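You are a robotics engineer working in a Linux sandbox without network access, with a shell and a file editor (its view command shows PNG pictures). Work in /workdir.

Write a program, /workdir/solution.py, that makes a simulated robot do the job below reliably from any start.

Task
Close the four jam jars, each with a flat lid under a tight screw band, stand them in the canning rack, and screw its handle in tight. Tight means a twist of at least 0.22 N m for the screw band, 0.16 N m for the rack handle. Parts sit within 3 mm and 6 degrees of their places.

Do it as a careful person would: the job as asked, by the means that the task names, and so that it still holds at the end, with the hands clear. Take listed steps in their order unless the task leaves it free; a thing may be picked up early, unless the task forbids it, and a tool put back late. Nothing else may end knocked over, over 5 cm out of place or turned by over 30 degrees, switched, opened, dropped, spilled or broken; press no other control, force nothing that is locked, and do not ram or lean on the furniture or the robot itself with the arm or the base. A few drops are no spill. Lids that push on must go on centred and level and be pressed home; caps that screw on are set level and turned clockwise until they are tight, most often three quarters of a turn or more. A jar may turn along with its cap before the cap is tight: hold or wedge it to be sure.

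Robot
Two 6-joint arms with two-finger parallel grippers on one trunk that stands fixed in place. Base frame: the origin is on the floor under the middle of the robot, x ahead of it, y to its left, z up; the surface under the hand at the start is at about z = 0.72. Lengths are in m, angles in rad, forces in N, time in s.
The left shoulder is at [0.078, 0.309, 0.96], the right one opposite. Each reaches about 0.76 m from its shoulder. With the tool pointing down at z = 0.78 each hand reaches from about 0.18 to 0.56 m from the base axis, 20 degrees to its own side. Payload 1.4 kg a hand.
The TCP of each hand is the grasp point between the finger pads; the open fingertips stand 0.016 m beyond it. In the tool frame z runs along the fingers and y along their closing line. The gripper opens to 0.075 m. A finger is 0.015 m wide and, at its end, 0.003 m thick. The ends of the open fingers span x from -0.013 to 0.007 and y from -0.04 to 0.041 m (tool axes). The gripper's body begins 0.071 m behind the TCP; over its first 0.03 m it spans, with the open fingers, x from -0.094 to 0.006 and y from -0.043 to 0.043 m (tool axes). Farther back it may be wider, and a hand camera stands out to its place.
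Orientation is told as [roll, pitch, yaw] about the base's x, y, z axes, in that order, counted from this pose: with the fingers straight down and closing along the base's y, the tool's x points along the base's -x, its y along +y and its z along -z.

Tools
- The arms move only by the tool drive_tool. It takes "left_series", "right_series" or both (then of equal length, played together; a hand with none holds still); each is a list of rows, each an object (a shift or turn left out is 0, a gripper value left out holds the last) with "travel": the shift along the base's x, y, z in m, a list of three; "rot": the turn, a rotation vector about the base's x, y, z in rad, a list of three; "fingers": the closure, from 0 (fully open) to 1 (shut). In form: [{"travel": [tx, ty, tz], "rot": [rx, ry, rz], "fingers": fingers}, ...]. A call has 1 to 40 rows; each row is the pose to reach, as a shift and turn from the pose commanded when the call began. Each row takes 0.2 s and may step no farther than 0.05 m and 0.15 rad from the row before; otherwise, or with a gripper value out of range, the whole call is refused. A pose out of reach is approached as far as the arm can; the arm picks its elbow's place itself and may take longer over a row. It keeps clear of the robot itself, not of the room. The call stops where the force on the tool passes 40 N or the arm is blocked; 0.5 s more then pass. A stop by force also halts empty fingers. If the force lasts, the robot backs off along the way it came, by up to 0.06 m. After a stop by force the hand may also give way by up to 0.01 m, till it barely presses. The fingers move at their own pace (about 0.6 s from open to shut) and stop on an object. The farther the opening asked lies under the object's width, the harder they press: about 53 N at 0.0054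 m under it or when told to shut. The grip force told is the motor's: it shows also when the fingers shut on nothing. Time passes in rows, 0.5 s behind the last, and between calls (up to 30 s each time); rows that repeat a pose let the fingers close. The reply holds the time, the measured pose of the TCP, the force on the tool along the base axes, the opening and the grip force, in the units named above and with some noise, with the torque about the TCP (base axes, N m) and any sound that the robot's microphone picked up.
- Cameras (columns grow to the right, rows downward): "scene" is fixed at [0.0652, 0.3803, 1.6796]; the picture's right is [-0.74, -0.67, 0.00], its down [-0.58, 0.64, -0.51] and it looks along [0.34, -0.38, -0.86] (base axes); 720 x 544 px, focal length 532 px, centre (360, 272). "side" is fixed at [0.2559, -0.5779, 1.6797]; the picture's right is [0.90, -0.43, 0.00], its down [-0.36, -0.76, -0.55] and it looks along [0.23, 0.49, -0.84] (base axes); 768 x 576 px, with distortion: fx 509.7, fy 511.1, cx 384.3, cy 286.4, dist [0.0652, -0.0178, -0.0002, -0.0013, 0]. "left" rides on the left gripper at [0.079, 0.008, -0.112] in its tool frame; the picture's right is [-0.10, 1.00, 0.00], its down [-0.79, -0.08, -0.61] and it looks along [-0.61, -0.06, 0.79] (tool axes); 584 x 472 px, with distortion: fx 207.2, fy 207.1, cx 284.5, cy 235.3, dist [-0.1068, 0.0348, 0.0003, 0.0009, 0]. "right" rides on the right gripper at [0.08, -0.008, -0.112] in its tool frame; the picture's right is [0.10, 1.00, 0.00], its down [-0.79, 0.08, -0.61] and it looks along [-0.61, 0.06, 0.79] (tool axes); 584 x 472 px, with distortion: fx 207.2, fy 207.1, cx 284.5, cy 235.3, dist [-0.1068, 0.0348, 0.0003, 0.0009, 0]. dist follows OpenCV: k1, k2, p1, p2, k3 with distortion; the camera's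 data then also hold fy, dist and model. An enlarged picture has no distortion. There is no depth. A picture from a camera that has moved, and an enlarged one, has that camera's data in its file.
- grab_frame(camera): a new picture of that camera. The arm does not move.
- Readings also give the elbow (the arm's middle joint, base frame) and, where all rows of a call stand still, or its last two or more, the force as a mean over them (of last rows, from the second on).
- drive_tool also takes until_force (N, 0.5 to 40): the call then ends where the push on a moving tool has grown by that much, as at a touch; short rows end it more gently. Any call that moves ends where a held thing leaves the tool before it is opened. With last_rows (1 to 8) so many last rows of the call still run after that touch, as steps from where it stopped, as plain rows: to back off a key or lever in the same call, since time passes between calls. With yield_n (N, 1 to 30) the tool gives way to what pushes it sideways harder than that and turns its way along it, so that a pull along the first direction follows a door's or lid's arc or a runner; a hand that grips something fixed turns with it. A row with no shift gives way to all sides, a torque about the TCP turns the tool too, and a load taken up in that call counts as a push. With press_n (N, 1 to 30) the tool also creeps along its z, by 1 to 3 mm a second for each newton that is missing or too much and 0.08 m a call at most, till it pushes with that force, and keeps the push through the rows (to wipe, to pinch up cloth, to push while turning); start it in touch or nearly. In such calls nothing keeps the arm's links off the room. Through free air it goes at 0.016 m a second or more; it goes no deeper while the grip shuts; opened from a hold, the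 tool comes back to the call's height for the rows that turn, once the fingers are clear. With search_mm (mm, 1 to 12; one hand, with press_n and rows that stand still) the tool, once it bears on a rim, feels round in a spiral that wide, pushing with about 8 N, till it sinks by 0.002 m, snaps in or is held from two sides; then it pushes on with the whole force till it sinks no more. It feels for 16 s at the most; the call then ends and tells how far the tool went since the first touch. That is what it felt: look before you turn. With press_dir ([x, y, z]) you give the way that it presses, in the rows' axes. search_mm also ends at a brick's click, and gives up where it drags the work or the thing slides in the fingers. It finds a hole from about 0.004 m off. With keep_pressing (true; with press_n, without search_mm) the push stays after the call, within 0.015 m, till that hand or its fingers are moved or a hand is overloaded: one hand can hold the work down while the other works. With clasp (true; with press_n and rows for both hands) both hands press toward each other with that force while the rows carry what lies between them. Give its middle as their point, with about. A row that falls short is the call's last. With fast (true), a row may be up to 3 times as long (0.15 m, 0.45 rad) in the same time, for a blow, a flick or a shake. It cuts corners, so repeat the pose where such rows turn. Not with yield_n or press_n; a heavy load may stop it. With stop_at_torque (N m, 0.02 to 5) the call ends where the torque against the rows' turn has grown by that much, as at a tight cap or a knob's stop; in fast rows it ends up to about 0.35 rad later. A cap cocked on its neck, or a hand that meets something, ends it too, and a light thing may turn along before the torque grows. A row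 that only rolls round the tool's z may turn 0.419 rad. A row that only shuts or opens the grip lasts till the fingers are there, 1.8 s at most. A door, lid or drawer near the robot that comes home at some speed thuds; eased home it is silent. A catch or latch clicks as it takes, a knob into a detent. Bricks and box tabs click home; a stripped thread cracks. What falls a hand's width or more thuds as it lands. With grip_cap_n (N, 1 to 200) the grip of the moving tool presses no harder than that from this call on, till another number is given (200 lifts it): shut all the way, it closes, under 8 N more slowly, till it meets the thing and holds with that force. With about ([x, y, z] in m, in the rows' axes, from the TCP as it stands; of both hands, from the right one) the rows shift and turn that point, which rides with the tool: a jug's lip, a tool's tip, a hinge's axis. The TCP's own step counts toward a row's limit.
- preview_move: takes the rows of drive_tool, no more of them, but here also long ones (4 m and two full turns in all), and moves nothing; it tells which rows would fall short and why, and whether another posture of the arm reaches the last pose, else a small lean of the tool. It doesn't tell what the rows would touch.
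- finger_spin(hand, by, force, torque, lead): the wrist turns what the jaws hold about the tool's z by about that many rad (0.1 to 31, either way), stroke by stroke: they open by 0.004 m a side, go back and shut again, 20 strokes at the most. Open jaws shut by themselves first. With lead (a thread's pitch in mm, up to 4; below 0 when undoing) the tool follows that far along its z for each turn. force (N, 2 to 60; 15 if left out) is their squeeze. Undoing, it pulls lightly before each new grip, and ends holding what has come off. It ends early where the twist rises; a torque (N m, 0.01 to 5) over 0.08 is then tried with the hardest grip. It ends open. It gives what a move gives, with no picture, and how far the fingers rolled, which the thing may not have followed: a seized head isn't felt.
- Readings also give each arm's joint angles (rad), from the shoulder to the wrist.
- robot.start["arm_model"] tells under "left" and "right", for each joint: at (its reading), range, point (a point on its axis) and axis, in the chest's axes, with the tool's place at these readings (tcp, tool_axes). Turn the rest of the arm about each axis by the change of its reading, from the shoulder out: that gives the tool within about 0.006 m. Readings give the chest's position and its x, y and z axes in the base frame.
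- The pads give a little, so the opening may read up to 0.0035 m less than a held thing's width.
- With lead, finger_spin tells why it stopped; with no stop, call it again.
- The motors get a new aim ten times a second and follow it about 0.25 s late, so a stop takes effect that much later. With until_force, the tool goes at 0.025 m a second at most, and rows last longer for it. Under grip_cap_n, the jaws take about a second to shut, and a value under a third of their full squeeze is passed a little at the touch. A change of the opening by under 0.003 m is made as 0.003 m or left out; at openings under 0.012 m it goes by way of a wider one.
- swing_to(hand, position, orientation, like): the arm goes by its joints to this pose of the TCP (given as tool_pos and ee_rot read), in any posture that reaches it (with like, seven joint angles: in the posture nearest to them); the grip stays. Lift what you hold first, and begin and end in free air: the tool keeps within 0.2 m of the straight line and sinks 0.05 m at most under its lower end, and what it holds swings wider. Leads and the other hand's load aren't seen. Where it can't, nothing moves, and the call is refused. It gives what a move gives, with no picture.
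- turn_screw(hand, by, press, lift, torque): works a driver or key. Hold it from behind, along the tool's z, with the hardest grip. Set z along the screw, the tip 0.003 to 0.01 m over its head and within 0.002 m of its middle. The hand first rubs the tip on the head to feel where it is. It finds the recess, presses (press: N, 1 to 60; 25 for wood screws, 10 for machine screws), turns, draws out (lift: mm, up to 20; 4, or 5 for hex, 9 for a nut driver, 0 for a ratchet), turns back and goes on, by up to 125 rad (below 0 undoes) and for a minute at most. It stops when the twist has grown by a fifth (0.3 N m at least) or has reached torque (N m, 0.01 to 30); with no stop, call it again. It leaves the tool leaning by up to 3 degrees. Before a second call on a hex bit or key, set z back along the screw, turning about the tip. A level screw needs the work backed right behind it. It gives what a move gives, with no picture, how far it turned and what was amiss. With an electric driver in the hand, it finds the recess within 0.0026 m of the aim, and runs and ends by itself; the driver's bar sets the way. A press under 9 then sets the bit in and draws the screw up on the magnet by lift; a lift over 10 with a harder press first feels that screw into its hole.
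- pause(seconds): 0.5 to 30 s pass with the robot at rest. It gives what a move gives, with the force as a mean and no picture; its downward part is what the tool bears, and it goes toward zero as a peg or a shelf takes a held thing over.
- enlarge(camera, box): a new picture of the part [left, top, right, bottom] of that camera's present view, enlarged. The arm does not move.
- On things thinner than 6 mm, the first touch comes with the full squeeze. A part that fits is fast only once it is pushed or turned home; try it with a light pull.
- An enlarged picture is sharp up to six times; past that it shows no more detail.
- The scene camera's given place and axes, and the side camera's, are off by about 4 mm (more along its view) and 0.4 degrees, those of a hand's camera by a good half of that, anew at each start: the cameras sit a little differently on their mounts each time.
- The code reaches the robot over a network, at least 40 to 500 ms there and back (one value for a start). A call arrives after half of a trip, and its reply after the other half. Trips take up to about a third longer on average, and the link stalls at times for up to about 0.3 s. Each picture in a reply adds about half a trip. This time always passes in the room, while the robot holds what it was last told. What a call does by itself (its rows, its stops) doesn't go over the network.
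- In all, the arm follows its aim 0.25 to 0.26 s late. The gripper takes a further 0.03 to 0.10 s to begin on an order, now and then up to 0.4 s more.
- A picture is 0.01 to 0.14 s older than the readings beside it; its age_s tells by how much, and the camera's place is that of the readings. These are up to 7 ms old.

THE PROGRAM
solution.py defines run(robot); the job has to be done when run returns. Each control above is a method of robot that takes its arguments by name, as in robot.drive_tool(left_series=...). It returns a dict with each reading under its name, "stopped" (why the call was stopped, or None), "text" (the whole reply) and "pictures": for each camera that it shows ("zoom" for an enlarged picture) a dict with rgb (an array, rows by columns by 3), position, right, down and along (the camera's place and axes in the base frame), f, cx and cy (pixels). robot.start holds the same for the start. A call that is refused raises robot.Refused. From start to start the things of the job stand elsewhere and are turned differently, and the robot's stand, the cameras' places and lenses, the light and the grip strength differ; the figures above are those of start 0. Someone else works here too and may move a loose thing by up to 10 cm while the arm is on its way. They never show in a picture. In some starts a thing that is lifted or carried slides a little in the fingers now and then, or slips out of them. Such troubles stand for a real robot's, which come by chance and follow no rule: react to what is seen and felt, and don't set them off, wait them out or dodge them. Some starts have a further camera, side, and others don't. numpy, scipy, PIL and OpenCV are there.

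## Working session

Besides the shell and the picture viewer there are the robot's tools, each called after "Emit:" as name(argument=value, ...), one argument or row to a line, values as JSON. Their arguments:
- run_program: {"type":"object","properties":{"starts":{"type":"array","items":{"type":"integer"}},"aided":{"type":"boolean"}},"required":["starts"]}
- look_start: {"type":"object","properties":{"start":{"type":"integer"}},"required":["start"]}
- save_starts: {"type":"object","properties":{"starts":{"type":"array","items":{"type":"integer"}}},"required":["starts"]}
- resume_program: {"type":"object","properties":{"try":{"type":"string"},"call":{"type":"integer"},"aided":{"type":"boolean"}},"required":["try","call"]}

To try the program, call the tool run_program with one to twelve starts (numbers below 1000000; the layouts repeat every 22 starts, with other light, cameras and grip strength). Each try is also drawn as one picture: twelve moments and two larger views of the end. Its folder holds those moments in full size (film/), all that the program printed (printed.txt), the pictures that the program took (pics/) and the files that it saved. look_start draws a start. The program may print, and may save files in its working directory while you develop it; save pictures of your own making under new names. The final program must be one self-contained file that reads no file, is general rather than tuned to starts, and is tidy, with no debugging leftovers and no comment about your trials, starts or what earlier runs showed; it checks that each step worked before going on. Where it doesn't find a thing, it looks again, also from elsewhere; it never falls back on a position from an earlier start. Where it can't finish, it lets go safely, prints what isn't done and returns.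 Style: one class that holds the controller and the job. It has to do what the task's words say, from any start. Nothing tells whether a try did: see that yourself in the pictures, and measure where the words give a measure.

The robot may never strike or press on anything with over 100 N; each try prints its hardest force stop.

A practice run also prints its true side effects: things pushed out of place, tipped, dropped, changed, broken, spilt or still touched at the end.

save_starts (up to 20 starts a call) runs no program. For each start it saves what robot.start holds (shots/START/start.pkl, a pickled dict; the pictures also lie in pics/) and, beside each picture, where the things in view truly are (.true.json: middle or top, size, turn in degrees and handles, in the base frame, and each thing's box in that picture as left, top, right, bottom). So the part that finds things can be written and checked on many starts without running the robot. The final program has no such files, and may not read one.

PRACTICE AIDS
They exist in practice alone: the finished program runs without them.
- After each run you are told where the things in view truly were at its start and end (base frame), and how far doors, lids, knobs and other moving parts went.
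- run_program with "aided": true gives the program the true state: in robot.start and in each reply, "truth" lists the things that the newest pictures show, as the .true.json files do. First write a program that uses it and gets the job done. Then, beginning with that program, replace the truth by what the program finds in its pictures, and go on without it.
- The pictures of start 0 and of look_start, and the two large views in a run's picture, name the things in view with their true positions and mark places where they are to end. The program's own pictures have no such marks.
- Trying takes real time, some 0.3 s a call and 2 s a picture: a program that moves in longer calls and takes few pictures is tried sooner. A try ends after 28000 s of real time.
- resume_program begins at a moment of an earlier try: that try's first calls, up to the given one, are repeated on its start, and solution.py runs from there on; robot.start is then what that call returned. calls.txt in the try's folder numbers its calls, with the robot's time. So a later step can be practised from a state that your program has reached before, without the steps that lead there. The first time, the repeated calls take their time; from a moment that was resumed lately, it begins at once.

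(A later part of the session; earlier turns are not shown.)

View /workdir/v/scene0.png

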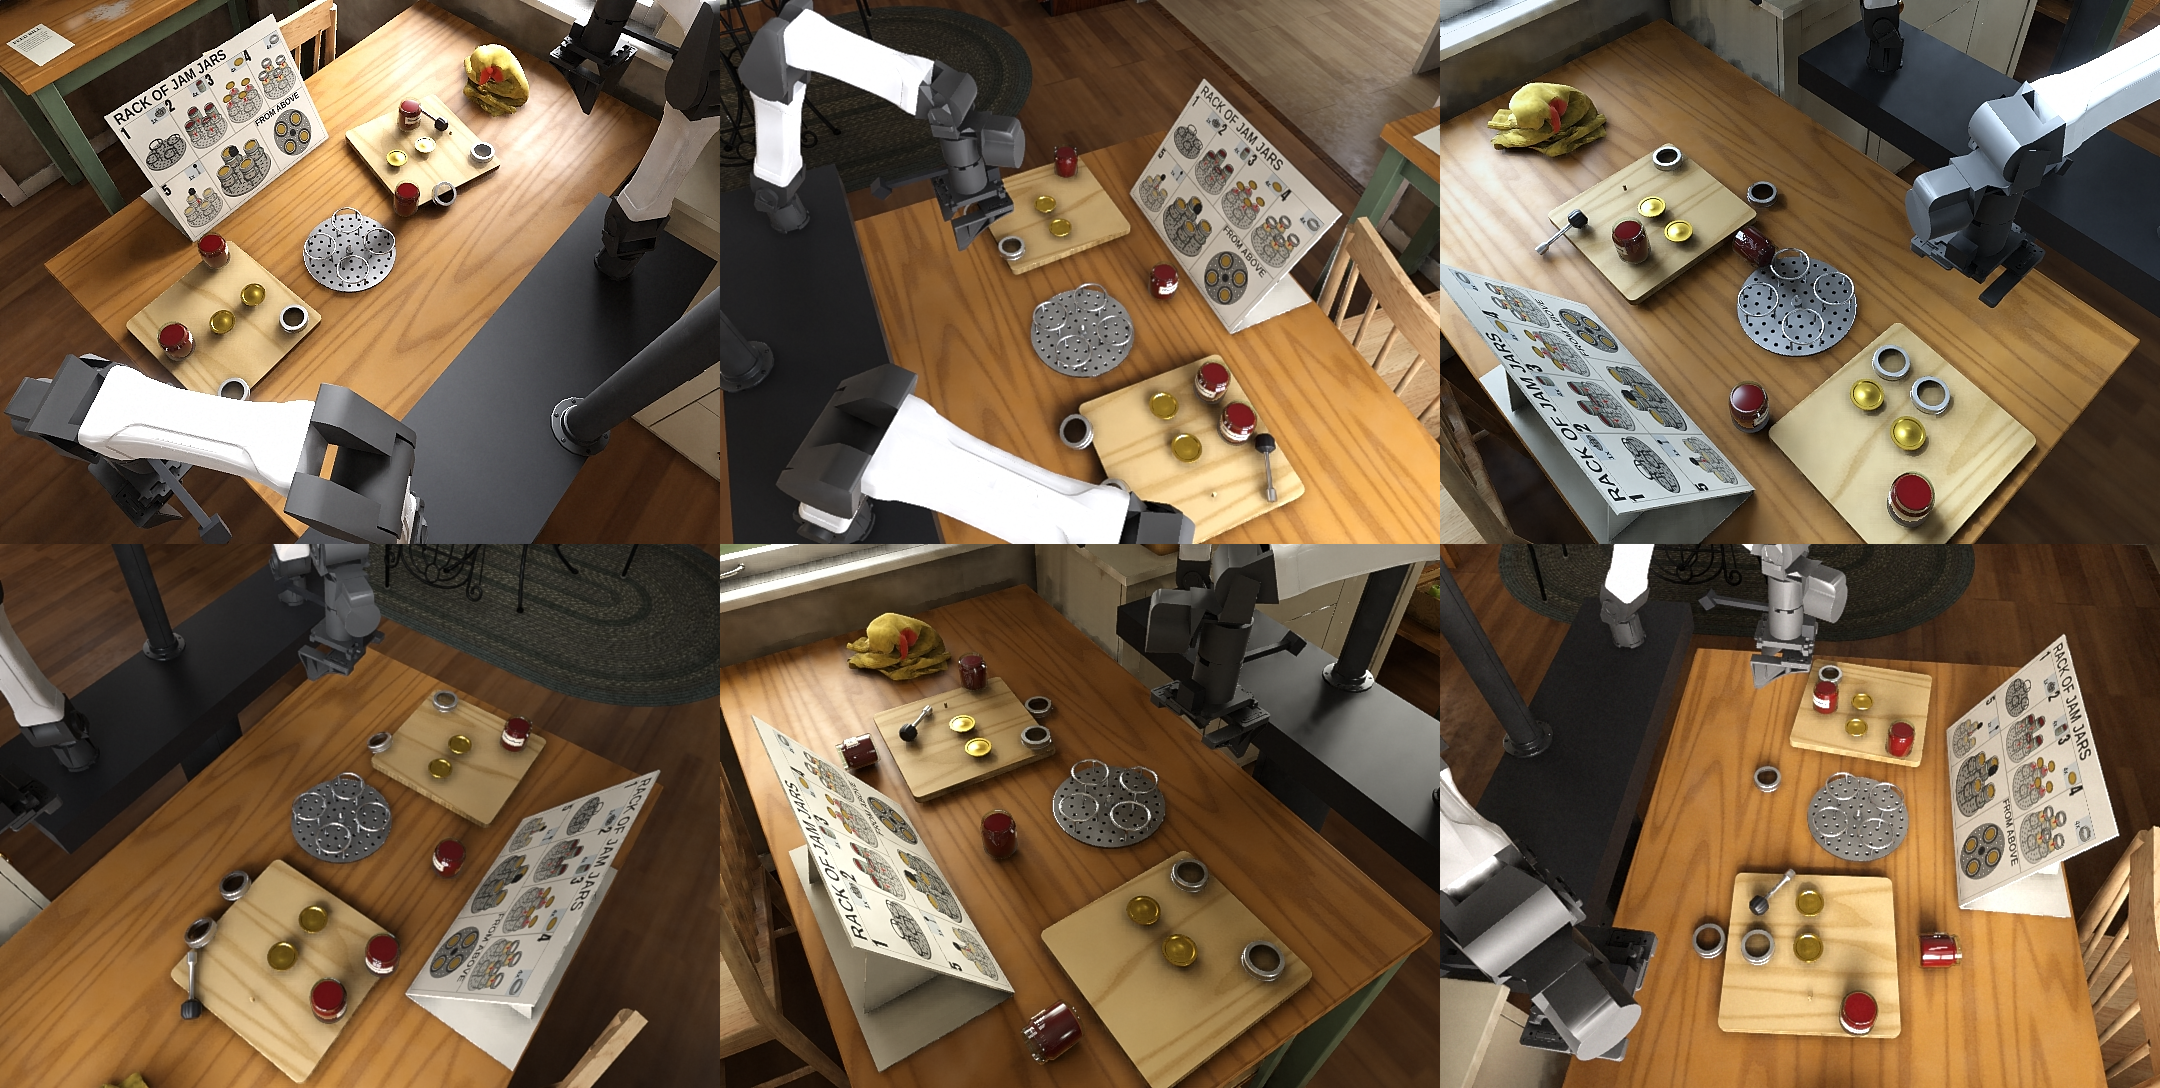

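```bash
cd /workdir; cat > /tmp/a.py <<'E'
import json,glob,pickle
for s in range(22):
    th={}
    for f in glob.glob(f'shots/{s}/pics/*.true.json'):
        for t in json.load(open(f))['things']:
            th[(t['name'],tuple(t.get('centre',t.get('top',[]))))]=t
    st=pickle.load(open(f'shots/{s}/start.pkl','rb'))
    print('== start',s,len(st['pictures']), st['left_tool_pos'], st['right_tool_pos'], st['pictures']['scene']['position'])
    for k in sorted(th):
        t=th[k]
        if 'size' not in t: print('   ',t); continue
        if t['name']=='flat lid' and t['tilt']==0: print('    lid',t['centre'],end=''); continue
        print('  ',t['name'].split()[-1],t['centre'],t['yaw'],t['tilt'], {a:b for a,b in t.items() if a not in ('name','centre','size','yaw','tilt','foot_top_z','box')} or '',end=';')
    print()
E
python3 /tmp/a.py
```

```text
== start 0 4 [0.2739, 0.4416, 0.996] [0.2472, -0.4808, 1.02] [0.0652 0.3803 1.6796]
   rack [0.492, -0.06, 0.737] -177.0 0 ;    lid [0.554, -0.391, 0.747]    lid [0.554, 0.235, 0.747]    lid [0.555, 0.155, 0.747]    lid [0.577, -0.314, 0.747]   board [0.559, 0.23, 0.732] -89.0 0 ;   board [0.56, -0.388, 0.733] -106.0 0 ;   handle [0.602, -0.472, 0.749] 75.0 84 ;   band [0.432, -0.308, 0.741] -45.0 31 ;   band [0.432, 0.314, 0.743] 22.0 0 ;   band [0.442, -0.467, 0.743] -46.0 0 ;   band [0.459, 0.136, 0.743] -18.0 0 ;   jar [0.475, -0.223, 0.769] -42.0 0 ;   jar [0.576, 0.321, 0.769] -4.0 0 ;   jar [0.634, -0.426, 0.769] -111.0 0 ;   jar [0.679, 0.146, 0.769] -15.0 0 ;
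== start 1 4 [0.3278, 0.073, 0.9387] [0.3037, -0.5524, 0.9389] [ 0.253  -0.6267  1.6522]
   rack [0.499, -0.079, 0.737] 5.0 0 ;    lid [0.554, -0.366, 0.747]    lid [0.557, -0.286, 0.747]    lid [0.557, 0.248, 0.747]    lid [0.559, 0.168, 0.747]   board [0.562, 0.243, 0.732] -88.0 0 ;   handle [0.654, -0.447, 0.749] -117.0 84 ;   band [0.404, -0.263, 0.737] 129.0 21 ;   band [0.41, 0.298, 0.739] -115.0 26 ;   band [0.412, -0.386, 0.741] 136.0 32 ;   band [0.445, 0.159, 0.743] -16.0 0 ;   jar [0.644, -0.37, 0.769] -52.0 0 ;   jar [0.646, 0.337, 0.769] 113.0 0 ;   jar [0.647, -0.29, 0.769] -77.0 0 ;   jar [0.686, -0.055, 0.753] 7.0 0 ;    {'name': 'yellow t-shirt', 'centre': [0.571, -0.701, 0.752], 'corners': [[0.68, -0.724, 0.722], [0.497, -0.602, 0.723], [0.465, -0.7, 0.73], [0.616, -0.818, 0.73]], 'top_z': 0.83, 'own_corners': [[0.484, -0.709, 0.722], [0.557, -0.696, 0.721], [0.617, -0.8, 0.721], [0.513, -0.625, 0.721]], 'lies_open': 0.21, 'neck': [0.659, -0.724, 0.722], 'box': [-73, 235, 36, 319]}

== start 2 4 [0.3729, 0.1401, 0.9383] [0.2393, -0.4924, 1.0076] [0.9029 0.3409 1.5896]
   rack [0.504, -0.082, 0.737] 101.0 0 ;    lid [0.551, 0.116, 0.747]    lid [0.553, 0.196, 0.747]    lid [0.558, -0.405, 0.747]    lid [0.558, -0.325, 0.747]   board [0.558, 0.191, 0.732] -92.0 0 ;   board [0.563, -0.4, 0.733] -90.0 0 ;   handle [0.708, -0.469, 0.743] -2.0 73 ;   band [0.38, -0.304, 0.727] -65.0 0 ;   band [0.459, -0.491, 0.743] 141.0 0 ;   band [0.483, 0.18, 0.743] -86.0 0 ;   band [0.484, 0.105, 0.743] 0.0 0 ;   jar [0.487, -0.201, 0.748] -179.0 88 ;   jar [0.627, 0.26, 0.769] 10.0 0 ;   jar [0.637, -0.348, 0.769] 79.0 0 ;   jar [0.689, 0.013, 0.753] -154.0 0 ;
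== start 3 4 [0.3215, 0.088, 0.9385] [0.2402, -0.4829, 1.0181] [ 0.85   -0.5225  1.6172]
   rack [0.467, -0.06, 0.737] -110.0 0 ;    lid [0.563, -0.344, 0.747]    lid [0.563, -0.264, 0.747]    lid [0.564, 0.147, 0.747]    lid [0.564, 0.227, 0.747]   board [0.569, 0.222, 0.732] -90.0 0 ;   handle [0.475, -0.465, 0.742] -14.0 98 ;   band [0.404, -0.292, 0.735] 153.0 18 ;   band [0.419, 0.139, 0.739] -43.0 26 ;   band [0.421, -0.392, 0.74] 159.0 29 ;   band [0.47, 0.324, 0.743] 27.0 0 ;   jar [0.651, 0.302, 0.769] 4.0 0 ;   jar [0.672, -0.36, 0.769] 117.0 0 ;   jar [0.689, -0.028, 0.753] -45.0 0 ;   jar [0.698, -0.253, 0.769] 15.0 0 ;
== start 4 4 [0.3254, 0.0729, 0.9394] [0.2371, -0.4914, 1.0053] [0.8462 0.5309 1.4875]
   rack [0.421, -0.066, 0.737] -45.0 0 ;    lid [0.505, 0.237, 0.747]    lid [0.509, 0.157, 0.747]    lid [0.557, -0.38, 0.747]    lid [0.561, -0.3, 0.747]   board [0.51, 0.232, 0.732] -87.0 0 ;   board [0.562, -0.375, 0.733] -92.0 0 ;   handle [0.631, -0.427, 0.749] -137.0 84 ;   band [0.392, -0.374, 0.727] 128.0 0 ;   band [0.408, 0.14, 0.743] -3.0 0 ;   band [0.415, 0.309, 0.743] -62.0 0 ;   band [0.452, -0.274, 0.743] 14.0 0 ;   jar [0.476, -0.499, 0.769] -68.0 0 ;   jar [0.625, -0.082, 0.753] -82.0 0 ;   jar [0.714, 0.245, 0.747] 95.0 90 ;   jar [0.757, -0.403, 0.747] -92.0 90 ;
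== start 5 4 [0.3706, 0.1365, 0.9384] [0.2462, -0.4802, 0.9894] [ 0.521  -0.6385  1.6146]
   rack [0.569, -0.025, 0.737] -12.0 0 ;    lid [0.492, -0.226, 0.747]    lid [0.497, -0.306, 0.747]    lid [0.556, 0.191, 0.747]    lid [0.566, 0.27, 0.747]   board [0.502, -0.301, 0.733] -87.0 0 ;   board [0.571, 0.265, 0.732] -97.0 0 ;   handle [0.428, -0.21, 0.749] 56.0 84 ;   band [0.328, -0.301, 0.727] -132.0 0 ;   band [0.382, 0.051, 0.727] 75.0 0 ;   band [0.414, -0.311, 0.743] -87.0 0 ;   band [0.49, 0.352, 0.743] -95.0 0 ;   jar [0.486, 0.255, 0.769] -34.0 0 ;   jar [0.581, -0.407, 0.769] -18.0 0 ;   jar [0.646, 0.146, 0.769] 168.0 0 ;   jar [0.706, -0.291, 0.748] 96.0 90 ;
== start 6 4 [0.293, 0.4101, 0.9865] [0.3537, -0.3178, 0.9375] [0.1042 0.3841 1.7149]
   rack [0.452, -0.143, 0.737] 179.0 0 ;    lid [0.561, 0.172, 0.747]    lid [0.564, 0.092, 0.747]    lid [0.566, -0.338, 0.747]    lid [0.567, -0.418, 0.747]   board [0.566, 0.167, 0.732] -88.0 0 ;   board [0.572, -0.413, 0.733] -89.0 0 ;   handle [0.575, -0.563, 0.74] 132.0 96 ;   band [0.381, -0.388, 0.727] 0.0 0 ;   band [0.416, 0.085, 0.738] -99.0 24 ;   band [0.465, -0.376, 0.743] -87.0 0 ;   band [0.626, 0.264, 0.743] 105.0 0 ;   jar [0.622, -0.497, 0.769] 24.0 0 ;   jar [0.651, 0.175, 0.769] -98.0 0 ;   jar [0.656, -0.337, 0.769] -74.0 0 ;   jar [0.662, -0.131, 0.753] 18.0 0 ;
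== start 7 4 [0.2816, 0.4294, 0.9614] [0.2378, -0.4935, 1.0039] [ 0.2867 -0.773   1.5679]
   rack [0.453, -0.067, 0.737] -154.0 0 ;    lid [0.558, -0.355, 0.747]    lid [0.558, -0.275, 0.747]    lid [0.558, 0.155, 0.747]    lid [0.558, 0.235, 0.747]   board [0.563, -0.35, 0.733] -90.0 0 ;   board [0.563, 0.23, 0.732] -90.0 0 ;   handle [0.589, -0.494, 0.74] -48.0 96 ;   band [0.42, 0.113, 0.738] -8.0 24 ;   band [0.452, -0.455, 0.743] 151.0 0 ;   band [0.475, -0.275, 0.743] -90.0 0 ;   band [0.572, 0.321, 0.743] -82.0 0 ;   jar [0.631, 0.117, 0.769] 19.0 0 ;   jar [0.652, 0.295, 0.769] 98.0 0 ;   jar [0.659, -0.457, 0.769] -21.0 0 ;   jar [0.671, -0.36, 0.769] 11.0 0 ;
== start 8 4 [0.2673, 0.4627, 1.0017] [0.2592, -0.4646, 1.0109] [0.9225 0.4601 1.6137]
   rack [0.468, -0.02, 0.737] -15.0 0 ;    lid [0.558, -0.305, 0.747]    lid [0.558, -0.225, 0.747]    lid [0.558, 0.205, 0.747]    lid [0.558, 0.285, 0.747]   board [0.563, -0.3, 0.733] -90.0 0 ;   handle [0.507, -0.437, 0.743] -54.0 73 ;   band [0.38, -0.244, 0.727] -101.0 0 ;   band [0.404, 0.206, 0.736] -164.0 21 ;   band [0.443, 0.323, 0.743] 165.0 0 ;   band [0.475, -0.225, 0.743] -90.0 0 ;   jar [0.593, -0.394, 0.769] -65.0 0 ;   jar [0.628, -0.288, 0.769] -88.0 0 ;   jar [0.675, 0.116, 0.76] 145.0 21 ;   jar [0.702, 0.259, 0.769] -14.0 0 ;    {'name': 'yellow t-shirt', 'centre': [0.572, -0.651, 0.752], 'corners': [[0.681, -0.674, 0.722], [0.497, -0.552, 0.723], [0.465, -0.649, 0.73], [0.616, -0.768, 0.73]], 'top_z': 0.83, 'own_corners': [[0.484, -0.659, 0.722], [0.557, -0.646, 0.721], [0.617, -0.749, 0.721], [0.513, -0.575, 0.721]], 'lies_open': 0.21, 'neck': [0.659, -0.674, 0.722]}

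== start 9 4 [0.3522, 0.4957, 0.9384] [0.3266, -0.223, 0.9935] [ 1.2871 -0.5925  1.7935]
   rack [0.466, -0.063, 0.737] 78.0 0 ;    lid [0.558, -0.355, 0.747]    lid [0.558, -0.275, 0.747]    lid [0.561, 0.149, 0.747]    lid [0.563, 0.229, 0.747]   board [0.563, -0.35, 0.733] -90.0 0 ;   board [0.568, 0.224, 0.732] -91.0 0 ;   handle [0.537, -0.498, 0.743] -175.0 73 ;   band [0.379, -0.331, 0.727] -45.0 0 ;   band [0.393, 0.118, 0.727] 164.0 0 ;   band [0.471, -0.325, 0.743] 56.0 0 ;   band [0.537, 0.305, 0.743] 25.0 0 ;   jar [0.63, -0.427, 0.769] -101.0 0 ;   jar [0.648, -0.275, 0.769] -75.0 0 ;   jar [0.66, 0.282, 0.769] -124.0 0 ;   jar [0.704, 0.152, 0.769] -103.0 0 ;
== start 10 4 [0.32, 0.0979, 0.9383] [0.3305, -0.2158, 0.9716] [ 0.6346 -0.7337  1.5487]
   rack [0.43, -0.048, 0.737] 10.0 0 ;    lid [0.558, -0.355, 0.747]    lid [0.558, -0.275, 0.747]    lid [0.558, 0.155, 0.747]    lid [0.558, 0.235, 0.747]   board [0.563, -0.35, 0.733] -90.0 0 ;   board [0.563, 0.23, 0.732] -90.0 0 ;   handle [0.518, -0.498, 0.743] -25.0 73 ;   band [0.379, 0.118, 0.727] -85.0 0 ;   band [0.383, -0.251, 0.727] -162.0 0 ;   band [0.386, -0.345, 0.727] 33.0 0 ;   band [0.434, 0.239, 0.743] -84.0 0 ;   jar [0.591, 0.32, 0.769] 35.0 0 ;   jar [0.66, -0.381, 0.769] -116.0 0 ;   jar [0.7, -0.278, 0.769] 137.0 0 ;   jar [0.7, -0.104, 0.753] -122.0 0 ;
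== start 11 4 [0.2577, 0.0922, 1.0111] [0.3413, -0.2008, 0.9829] [ 1.1677 -0.2735  1.5231]
   rack [0.508, -0.079, 0.737] -90.0 0 ;    lid [0.553, -0.405, 0.747]    lid [0.558, 0.155, 0.747]    lid [0.558, 0.235, 0.747]    lid [0.563, -0.326, 0.747]   board [0.558, -0.401, 0.733] -98.0 0 ;   board [0.563, 0.23, 0.732] -90.0 0 ;   handle [0.609, -0.493, 0.749] -75.0 84 ;   band [0.39, -0.378, 0.727] -170.0 0 ;   band [0.411, 0.297, 0.738] -143.0 25 ;   band [0.439, -0.29, 0.743] 92.0 0 ;   band [0.458, 0.099, 0.743] 127.0 0 ;   jar [0.642, -0.417, 0.769] -58.0 0 ;   jar [0.642, 0.329, 0.769] 94.0 0 ;   jar [0.685, 0.016, 0.753] -5.0 0 ;   jar [0.695, -0.331, 0.769] 64.0 0 ;
== start 12 4 [0.3731, 0.4543, 0.9383] [0.2685, -0.5805, 0.9384] [1.057  0.5675 1.4159]
   rack [0.595, -0.113, 0.737] -17.0 0 ;    lid [0.531, -0.346, 0.747]    lid [0.535, -0.426, 0.747]    lid [0.558, 0.105, 0.747]    lid [0.558, 0.185, 0.747]   board [0.54, -0.42, 0.733] -87.0 0 ;   handle [0.472, -0.529, 0.749] 111.0 84 ;   band [0.355, -0.367, 0.727] -132.0 0 ;   band [0.361, -0.465, 0.727] -134.0 0 ;   band [0.416, 0.065, 0.738] -110.0 24 ;   band [0.58, 0.264, 0.743] 6.0 0 ;   jar [0.659, 0.081, 0.769] 159.0 0 ;   jar [0.67, -0.459, 0.769] -177.0 0 ;   jar [0.699, 0.197, 0.769] 10.0 0 ;   jar [0.72, -0.319, 0.759] -19.0 56 ;    {'name': 'yellow t-shirt', 'centre': [0.571, -0.751, 0.752], 'corners': [[0.68, -0.774, 0.722], [0.497, -0.652, 0.723], [0.465, -0.75, 0.73], [0.616, -0.868, 0.73]], 'top_z': 0.83, 'own_corners': [[0.484, -0.759, 0.722], [0.557, -0.746, 0.721], [0.617, -0.85, 0.721], [0.513, -0.675, 0.721]], 'lies_open': 0.21, 'neck': [0.659, -0.774, 0.722]}

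== start 13 4 [0.3497, 0.4873, 0.9425] [0.3005, -0.5561, 0.9387] [0.7702 0.7209 1.4595]
   rack [0.461, -0.065, 0.737] -11.0 0 ;    lid [0.535, -0.371, 0.747]    lid [0.538, 0.227, 0.747]    lid [0.543, -0.291, 0.747]    lid [0.548, 0.147, 0.747]   board [0.541, -0.366, 0.733] -95.0 0 ;   handle [0.454, -0.49, 0.743] -84.0 73 ;   band [0.371, -0.338, 0.727] -46.0 0 ;   band [0.39, 0.124, 0.735] 87.0 18 ;   band [0.441, 0.307, 0.743] -137.0 0 ;   band [0.46, -0.284, 0.743] -95.0 0 ;   jar [0.639, 0.036, 0.747] -171.0 90 ;   jar [0.649, 0.281, 0.769] -38.0 0 ;   jar [0.652, -0.449, 0.769] -9.0 0 ;   jar [0.683, -0.319, 0.769] 9.0 0 ;    {'name': 'yellow t-shirt', 'centre': [0.571, -0.701, 0.752], 'corners': [[0.68, -0.724, 0.722], [0.497, -0.602, 0.723], [0.465, -0.7, 0.73], [0.616, -0.818, 0.73]], 'top_z': 0.83, 'own_corners': [[0.484, -0.709, 0.722], [0.557, -0.696, 0.721], [0.617, -0.8, 0.721], [0.513, -0.625, 0.721]], 'lies_open': 0.21, 'neck': [0.659, -0.724, 0.722]}

== start 14 4 [0.3773, 0.4461, 0.9382] [0.2933, -0.2645, 1.0199] [ 1.0892 -0.6715  1.3838]
   rack [0.44, -0.139, 0.737] -93.0 0 ;    lid [0.537, 0.162, 0.747]    lid [0.551, 0.083, 0.747]    lid [0.558, -0.405, 0.747]    lid [0.558, -0.325, 0.747]   board [0.543, 0.158, 0.732] -81.0 0 ;   board [0.563, -0.4, 0.733] -90.0 0 ;   handle [0.543, -0.515, 0.744] -92.0 100 ;   band [0.403, -0.322, 0.736] -66.0 20 ;   band [0.418, -0.493, 0.741] -138.0 32 ;   band [0.425, 0.149, 0.743] -139.0 0 ;   band [0.43, 0.067, 0.743] 9.0 0 ;   jar [0.575, 0.253, 0.769] -150.0 0 ;   jar [0.648, -0.494, 0.769] -108.0 0 ;   jar [0.669, 0.062, 0.769] -37.0 0 ;   jar [0.757, -0.405, 0.747] 89.0 90 ;
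== start 15 4 [0.2769, 0.4463, 0.9822] [0.3069, -0.5491, 0.9407] [0.1983 0.5794 1.6179]
   rack [0.541, -0.047, 0.737] 0.0 0 ;    lid [0.545, 0.153, 0.747]    lid [0.548, 0.233, 0.747]    lid [0.553, -0.262, 0.747]    lid [0.561, -0.342, 0.747]   board [0.565, -0.337, 0.733] -85.0 0 ;   handle [0.545, -0.425, 0.749] -121.0 84 ;   band [0.441, 0.104, 0.743] -81.0 0 ;   band [0.458, -0.462, 0.743] -127.0 0 ;   band [0.469, -0.253, 0.743] -137.0 0 ;   band [0.47, 0.261, 0.743] -17.0 0 ;   jar [0.656, -0.272, 0.769] -15.0 0 ;   jar [0.66, -0.36, 0.769] -111.0 0 ;   jar [0.669, 0.211, 0.769] -129.0 0 ;   jar [0.707, -0.099, 0.753] 178.0 0 ;    {'name': 'yellow t-shirt', 'centre': [0.571, -0.701, 0.752], 'corners': [[0.68, -0.724, 0.722], [0.497, -0.602, 0.723], [0.465, -0.7, 0.73], [0.616, -0.818, 0.73]], 'top_z': 0.83, 'own_corners': [[0.484, -0.709, 0.722], [0.557, -0.696, 0.721], [0.617, -0.8, 0.721], [0.513, -0.625, 0.721]], 'lies_open': 0.21, 'neck': [0.659, -0.724, 0.722]}

== start 16 4 [0.3204, 0.0914, 0.9382] [0.2535, -0.4764, 0.973] [ 1.1378 -0.0351  1.5659]
   rack [0.499, -0.012, 0.737] -89.0 0 ;    lid [0.529, -0.323, 0.747]    lid [0.538, 0.197, 0.747]    lid [0.543, 0.277, 0.747]    lid [0.553, -0.247, 0.747]   board [0.535, -0.32, 0.733] -108.0 0 ;   board [0.547, 0.271, 0.732] -93.0 0 ;   handle [0.375, -0.462, 0.733] -97.0 84 ;   band [0.382, 0.154, 0.736] -26.0 19 ;   band [0.419, 0.32, 0.743] -113.0 0 ;   band [0.445, -0.325, 0.743] 175.0 0 ;   band [0.45, -0.213, 0.743] 127.0 0 ;   jar [0.617, -0.318, 0.769] -8.0 0 ;   jar [0.664, 0.25, 0.769] -46.0 0 ;   jar [0.691, 0.02, 0.753] -111.0 0 ;   jar [0.706, -0.419, 0.748] 75.0 90 ;
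== start 17 4 [0.3735, 0.1306, 0.9386] [0.2437, -0.4884, 0.9902] [1.0924 0.4369 1.3907]
   rack [0.573, -0.058, 0.737] -65.0 0 ;    lid [0.54, 0.163, 0.747]    lid [0.541, 0.243, 0.747]    lid [0.55, -0.348, 0.747]    lid [0.55, -0.268, 0.747]   board [0.546, 0.238, 0.732] -91.0 0 ;   board [0.555, -0.343, 0.733] -90.0 0 ;   handle [0.536, -0.419, 0.749] 101.0 85 ;   band [0.37, 0.086, 0.727] -172.0 0 ;   band [0.393, -0.293, 0.736] 172.0 19 ;   band [0.431, -0.375, 0.743] 164.0 0 ;   band [0.458, 0.244, 0.743] -91.0 0 ;   jar [0.443, 0.329, 0.769] 39.0 0 ;   jar [0.613, -0.533, 0.747] 177.0 90 ;   jar [0.657, -0.257, 0.769] -25.0 0 ;   jar [0.732, 0.141, 0.747] 87.0 90 ;
== start 18 4 [0.3891, 0.4254, 0.9344] [0.197, -0.5189, 0.9769] [ 0.3582 -0.9339  1.406 ]
   rack [0.504, -0.172, 0.737] -175.0 0 ;    lid [0.558, -0.455, 0.747]    lid [0.558, -0.375, 0.747]    lid [0.558, 0.055, 0.747]    lid [0.558, 0.135, 0.747]   board [0.563, -0.45, 0.733] -90.0 0 ;   board [0.563, 0.13, 0.732] -90.0 0 ;   handle [0.496, -0.347, 0.749] 20.0 84 ;   band [0.376, -0.419, 0.727] -15.0 0 ;   band [0.406, 0.149, 0.737] -109.0 21 ;   band [0.416, 0.001, 0.736] 142.0 20 ;   band [0.438, -0.549, 0.743] -54.0 0 ;   jar [0.55, 0.225, 0.769] 117.0 0 ;   jar [0.638, -0.534, 0.769] -118.0 0 ;   jar [0.676, -0.055, 0.753] -83.0 0 ;   jar [0.682, -0.362, 0.769] 8.0 0 ;
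== start 19 4 [0.3564, 0.4879, 0.9389] [0.2977, -0.5588, 0.9393] [0.6272 0.614  1.6277]
   rack [0.513, -0.06, 0.737] -90.0 0 ;    lid [0.526, 0.132, 0.747]    lid [0.537, 0.212, 0.747]    lid [0.541, -0.265, 0.747]    lid [0.554, -0.343, 0.747]   board [0.541, 0.206, 0.732] -97.0 0 ;   handle [0.553, -0.442, 0.749] -24.0 84 ;   band [0.377, -0.335, 0.727] -122.0 0 ;   band [0.42, 0.094, 0.743] 157.0 0 ;   band [0.462, 0.277, 0.743] -48.0 0 ;   band [0.474, -0.331, 0.743] 102.0 0 ;   jar [0.421, -0.245, 0.769] -173.0 0 ;   jar [0.616, 0.239, 0.769] -23.0 0 ;   jar [0.637, -0.364, 0.769] -90.0 0 ;   jar [0.67, -0.004, 0.753] 96.0 0 ;    {'name': 'yellow t-shirt', 'centre': [0.571, -0.701, 0.752], 'corners': [[0.68, -0.724, 0.722], [0.497, -0.602, 0.723], [0.465, -0.7, 0.73], [0.616, -0.818, 0.73]], 'top_z': 0.83, 'own_corners': [[0.484, -0.709, 0.722], [0.557, -0.696, 0.721], [0.617, -0.8, 0.721], [0.513, -0.625, 0.721]], 'lies_open': 0.21, 'neck': [0.659, -0.724, 0.722]}

== start 20 4 [0.3589, 0.4852, 0.939] [0.2344, -0.4904, 1.0185] [0.2299 0.545  1.7049]
   rack [0.485, -0.074, 0.737] -162.0 0 ;    lid [0.481, -0.292, 0.747]    lid [0.491, -0.372, 0.747]    lid [0.558, 0.155, 0.747]    lid [0.558, 0.235, 0.747]   board [0.496, -0.366, 0.733] -83.0 0 ;   board [0.563, 0.23, 0.732] -90.0 0 ;   handle [0.553, -0.447, 0.749] 150.0 84 ;   band [0.314, -0.362, 0.727] -127.0 0 ;   band [0.41, 0.115, 0.737] 31.0 22 ;   band [0.42, -0.411, 0.743] 99.0 0 ;   band [0.426, 0.235, 0.743] -63.0 0 ;   jar [0.544, 0.318, 0.769] -90.0 0 ;   jar [0.575, -0.265, 0.769] 23.0 0 ;   jar [0.581, -0.36, 0.769] -43.0 0 ;   jar [0.7, -0.065, 0.753] -96.0 0 ;
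== start 21 4 [0.3744, 0.46, 0.9378] [0.2226, -0.5065, 0.9907] [0.9902 0.4113 1.6194]
   rack [0.455, -0.117, 0.737] 93.0 0 ;    lid [0.549, -0.334, 0.747]    lid [0.551, -0.413, 0.747]    lid [0.558, 0.105, 0.747]    lid [0.558, 0.185, 0.747]   board [0.556, -0.408, 0.733] -89.0 0 ;   board [0.563, 0.18, 0.732] -90.0 0 ;   handle [0.57, -0.478, 0.749] -80.0 84 ;   band [0.421, 0.061, 0.738] -36.0 24 ;   band [0.443, 0.238, 0.743] -5.0 0 ;   band [0.444, -0.465, 0.743] -163.0 0 ;   band [0.466, -0.371, 0.743] -128.0 0 ;   jar [0.538, -0.6, 0.747] -1.0 90 ;   jar [0.575, 0.283, 0.769] 10.0 0 ;   jar [0.682, -0.006, 0.753] -154.0 0 ;   jar [0.685, -0.405, 0.769] 7.0 0 ;
```

View /workdir/v/scene6.png

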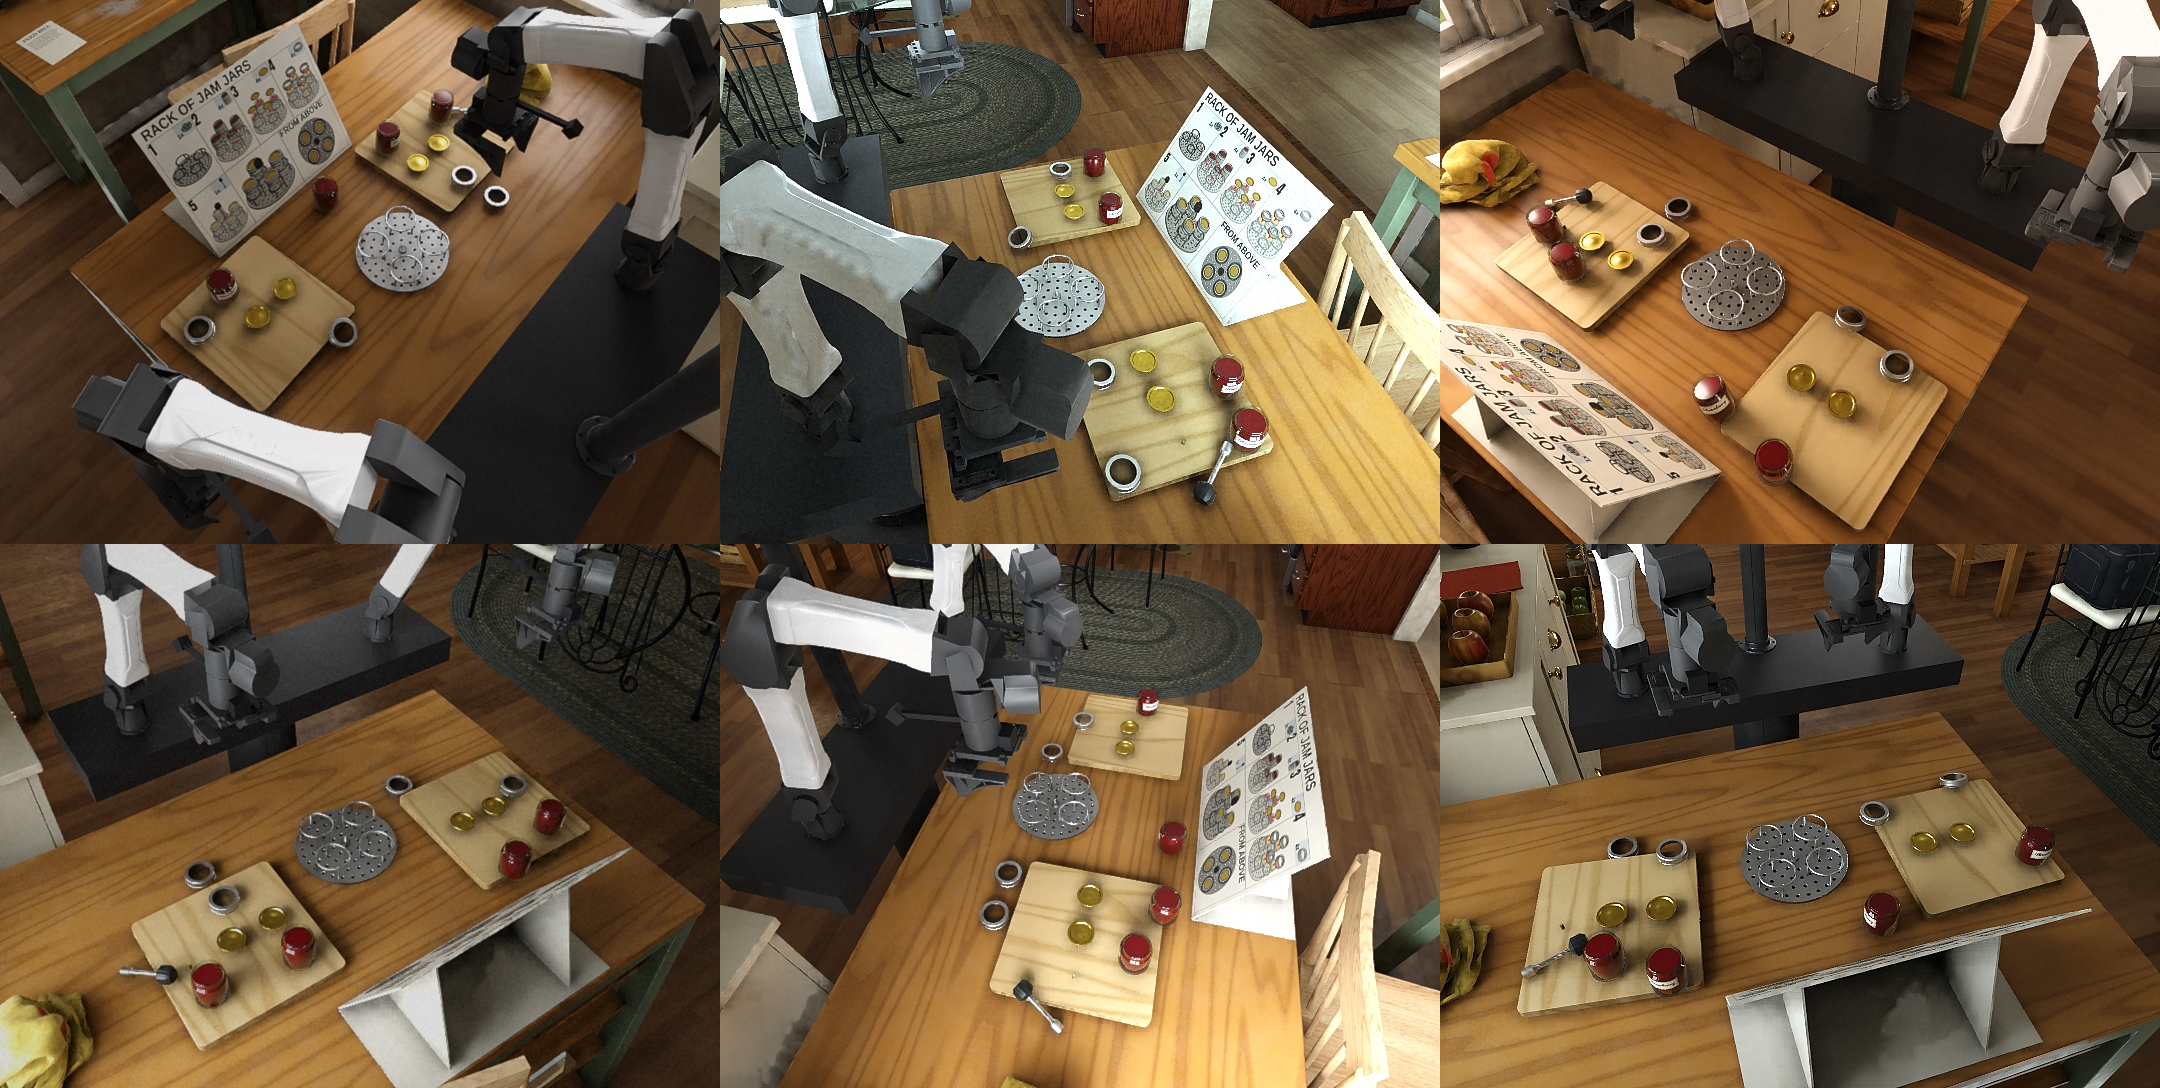

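View /workdir/v/scene12.png

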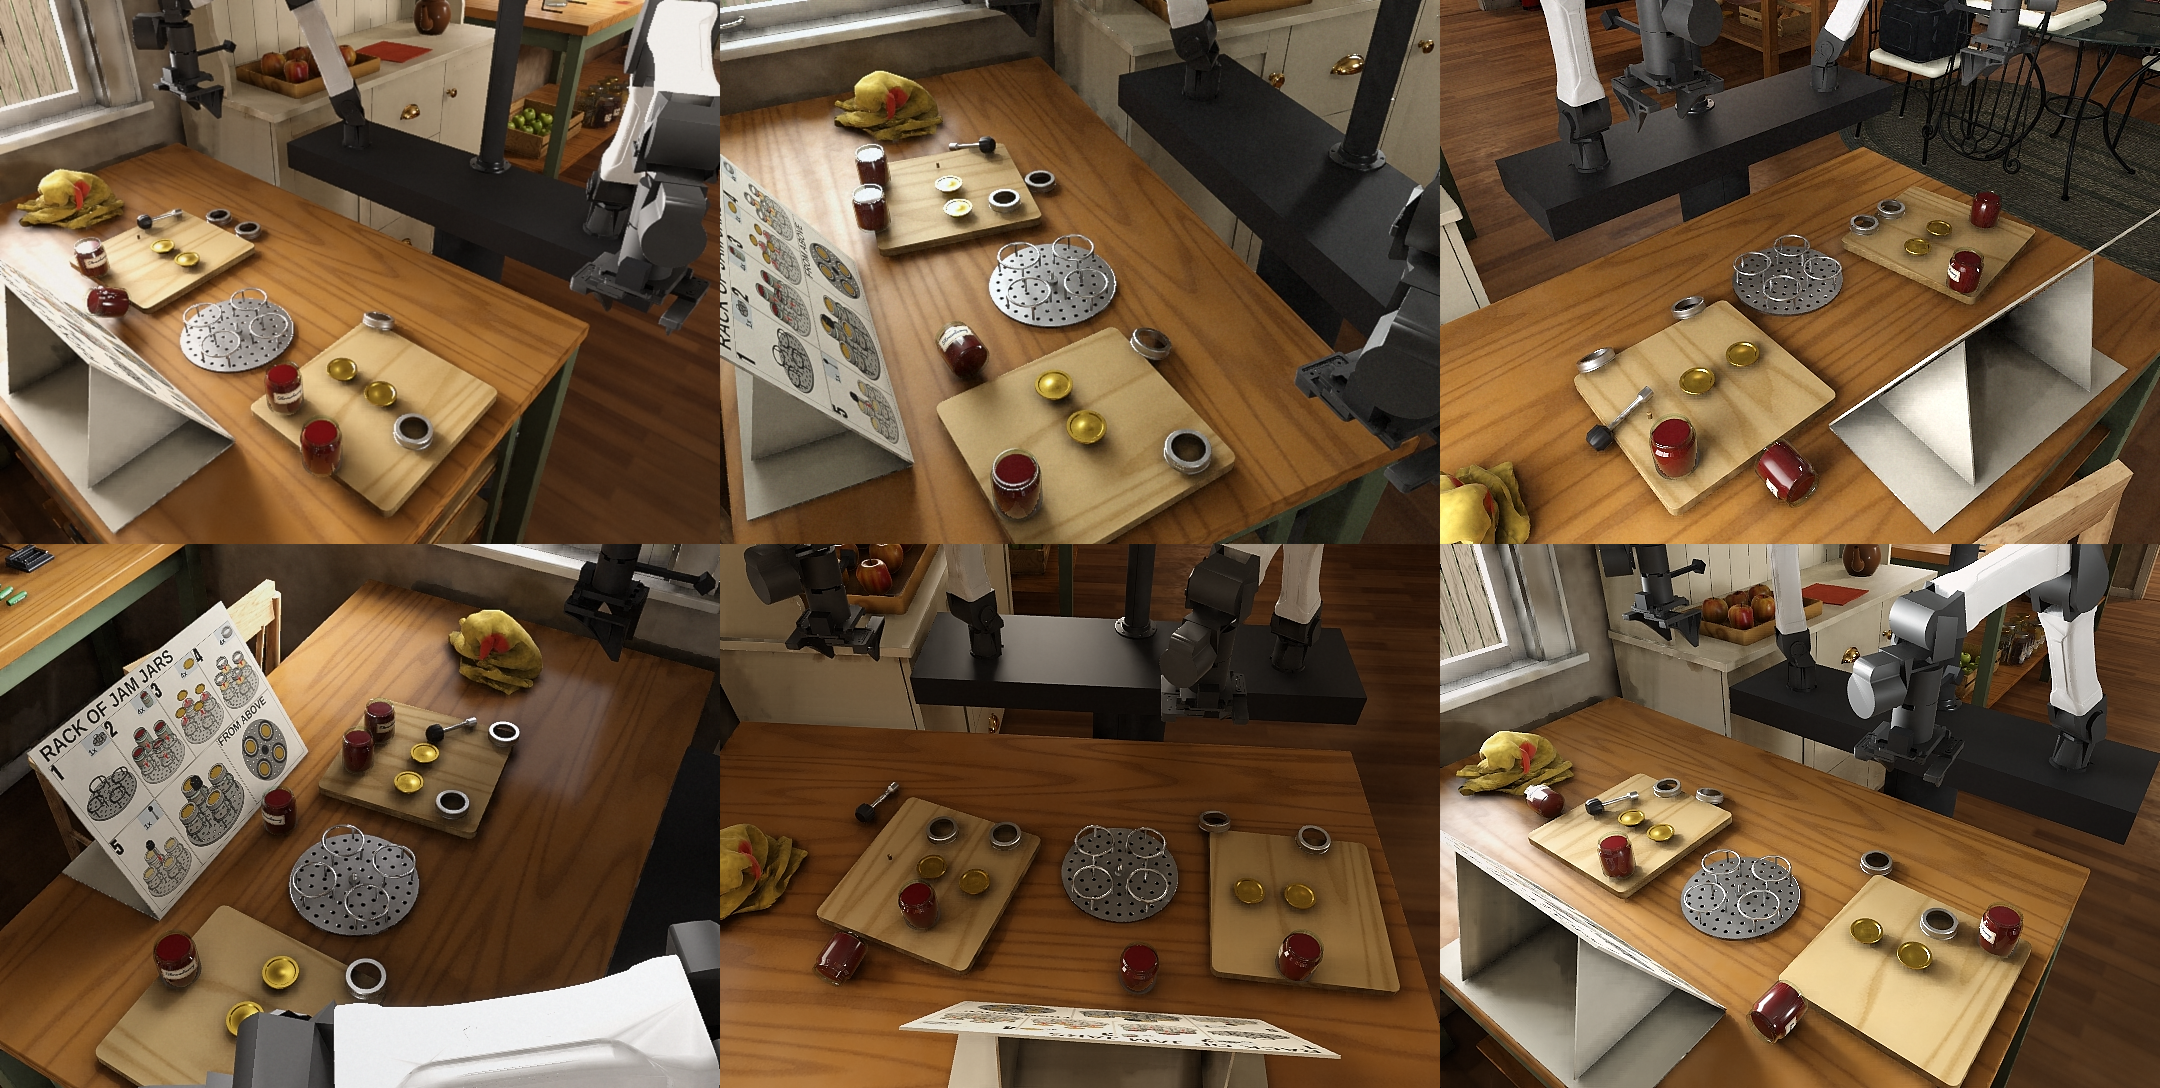

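View /workdir/v/scene18.png

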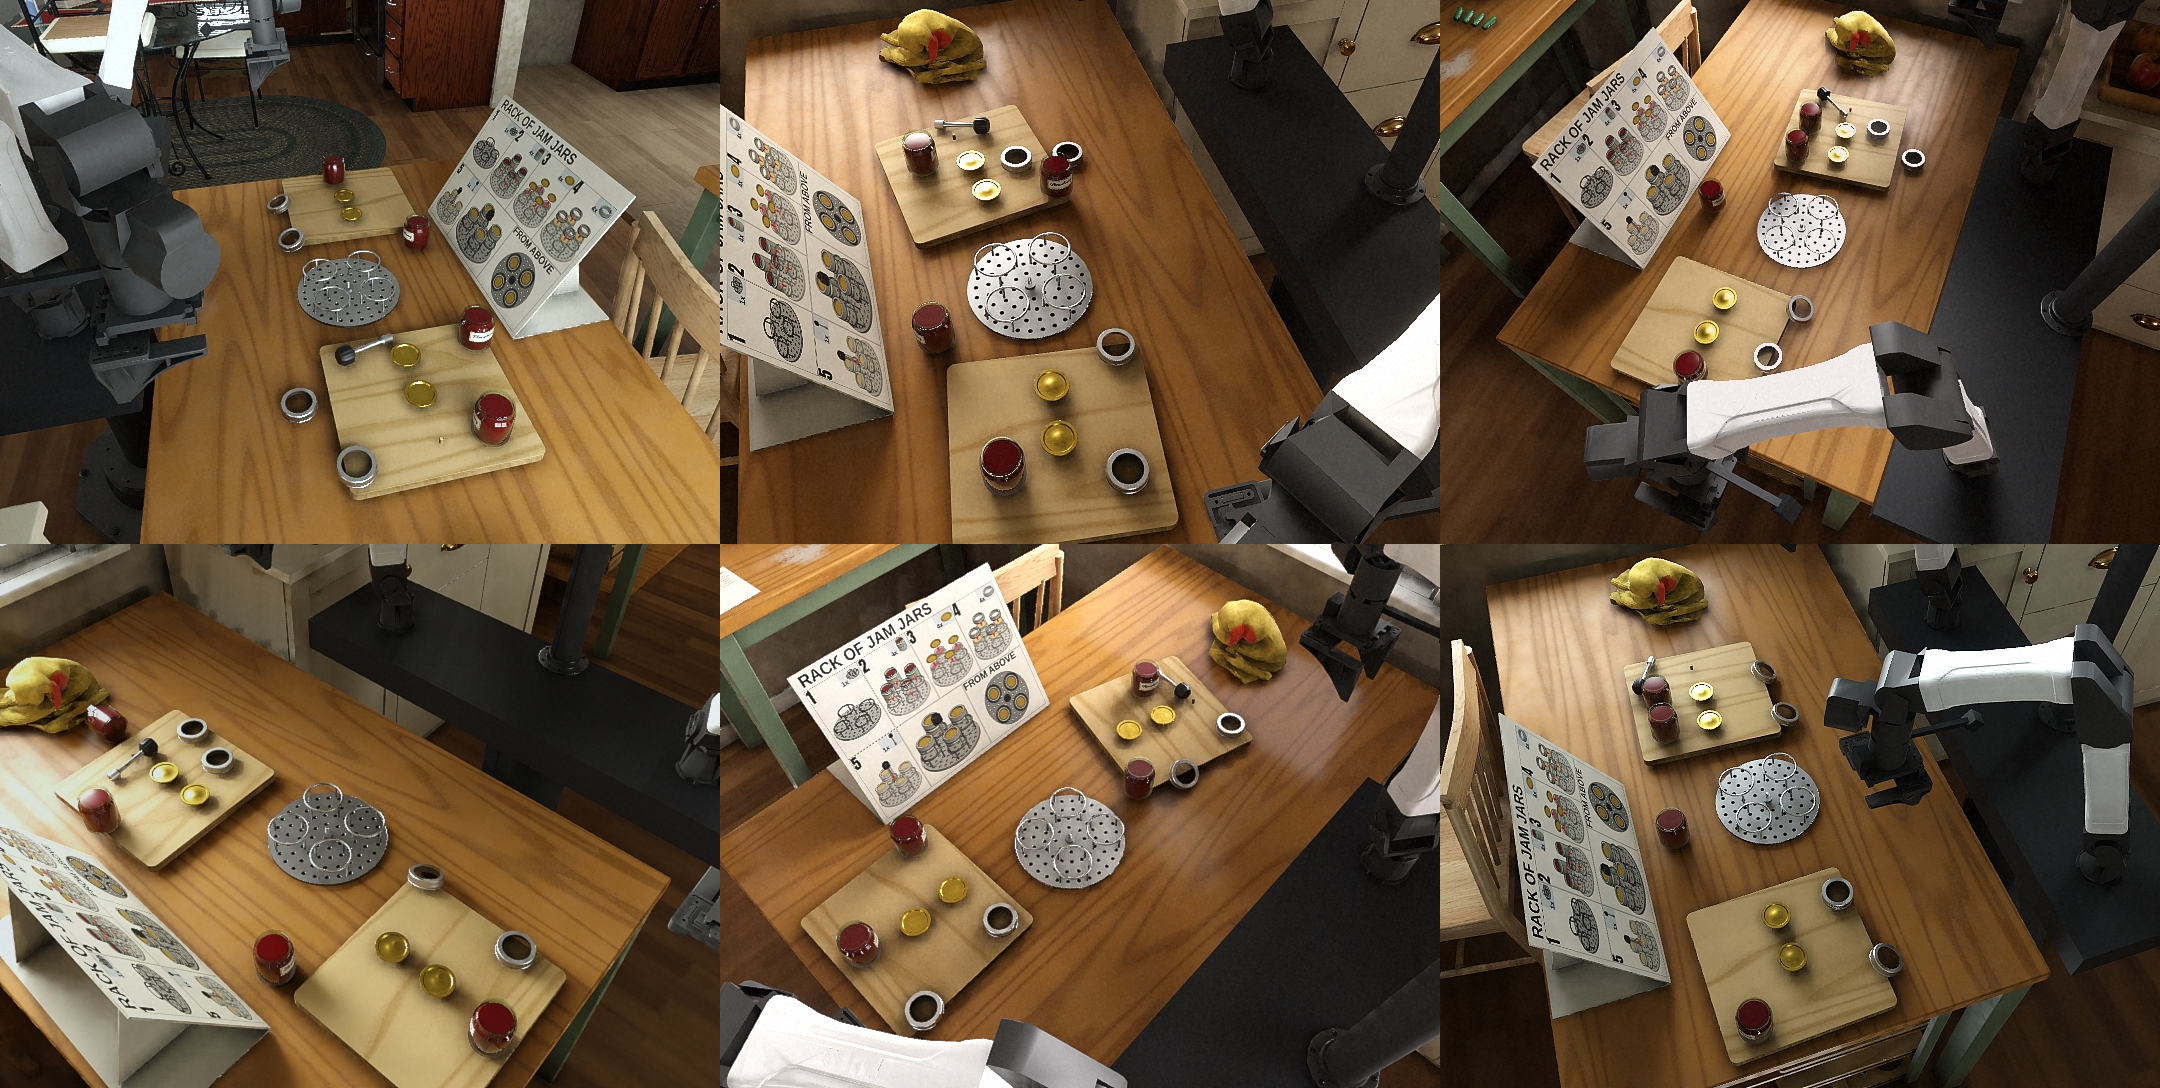

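```bash
cd /workdir; cat > solution.py <<'E'
import numpy as np, time
def run(robot):
    import pickle
    t=robot.start['truth']
    print(t if not isinstance(t,dict) else t.keys())
    for box in ([100,10,340,240],[295,200,405,300],[195,275,315,340],[390,90,460,140],[150,310,210,370],[385,170,465,225]):
        t0=time.time()
        r=robot.enlarge(camera='scene',box=box)
        print(r['text'], {k:(v if k!='rgb' else v.shape) for k,v in r['pictures']['zoom'].items()}, time.time()-t0)
    for box in ([440,90,660,350],[330,260,435,355],[460,370,570,480],[380,340,440,435]):
        r=robot.enlarge(camera='side',box=box)
        print(r['text'], {k:(v if k!='rgb' else v.shape) for k,v in r['pictures']['zoom'].items()})
    r=robot.drive_tool(left_series=[{'travel':[0.02*i,-0.03*i,0]} for i in range(1,8)])
    print(r['text']); print(r.keys(), r['pictures'].keys())
    r=robot.grab_frame(camera='left')
    print(r['text']); print(r.keys(), r['pictures'].keys())
    print(dir(robot))
E
```

```text
(no output)
```

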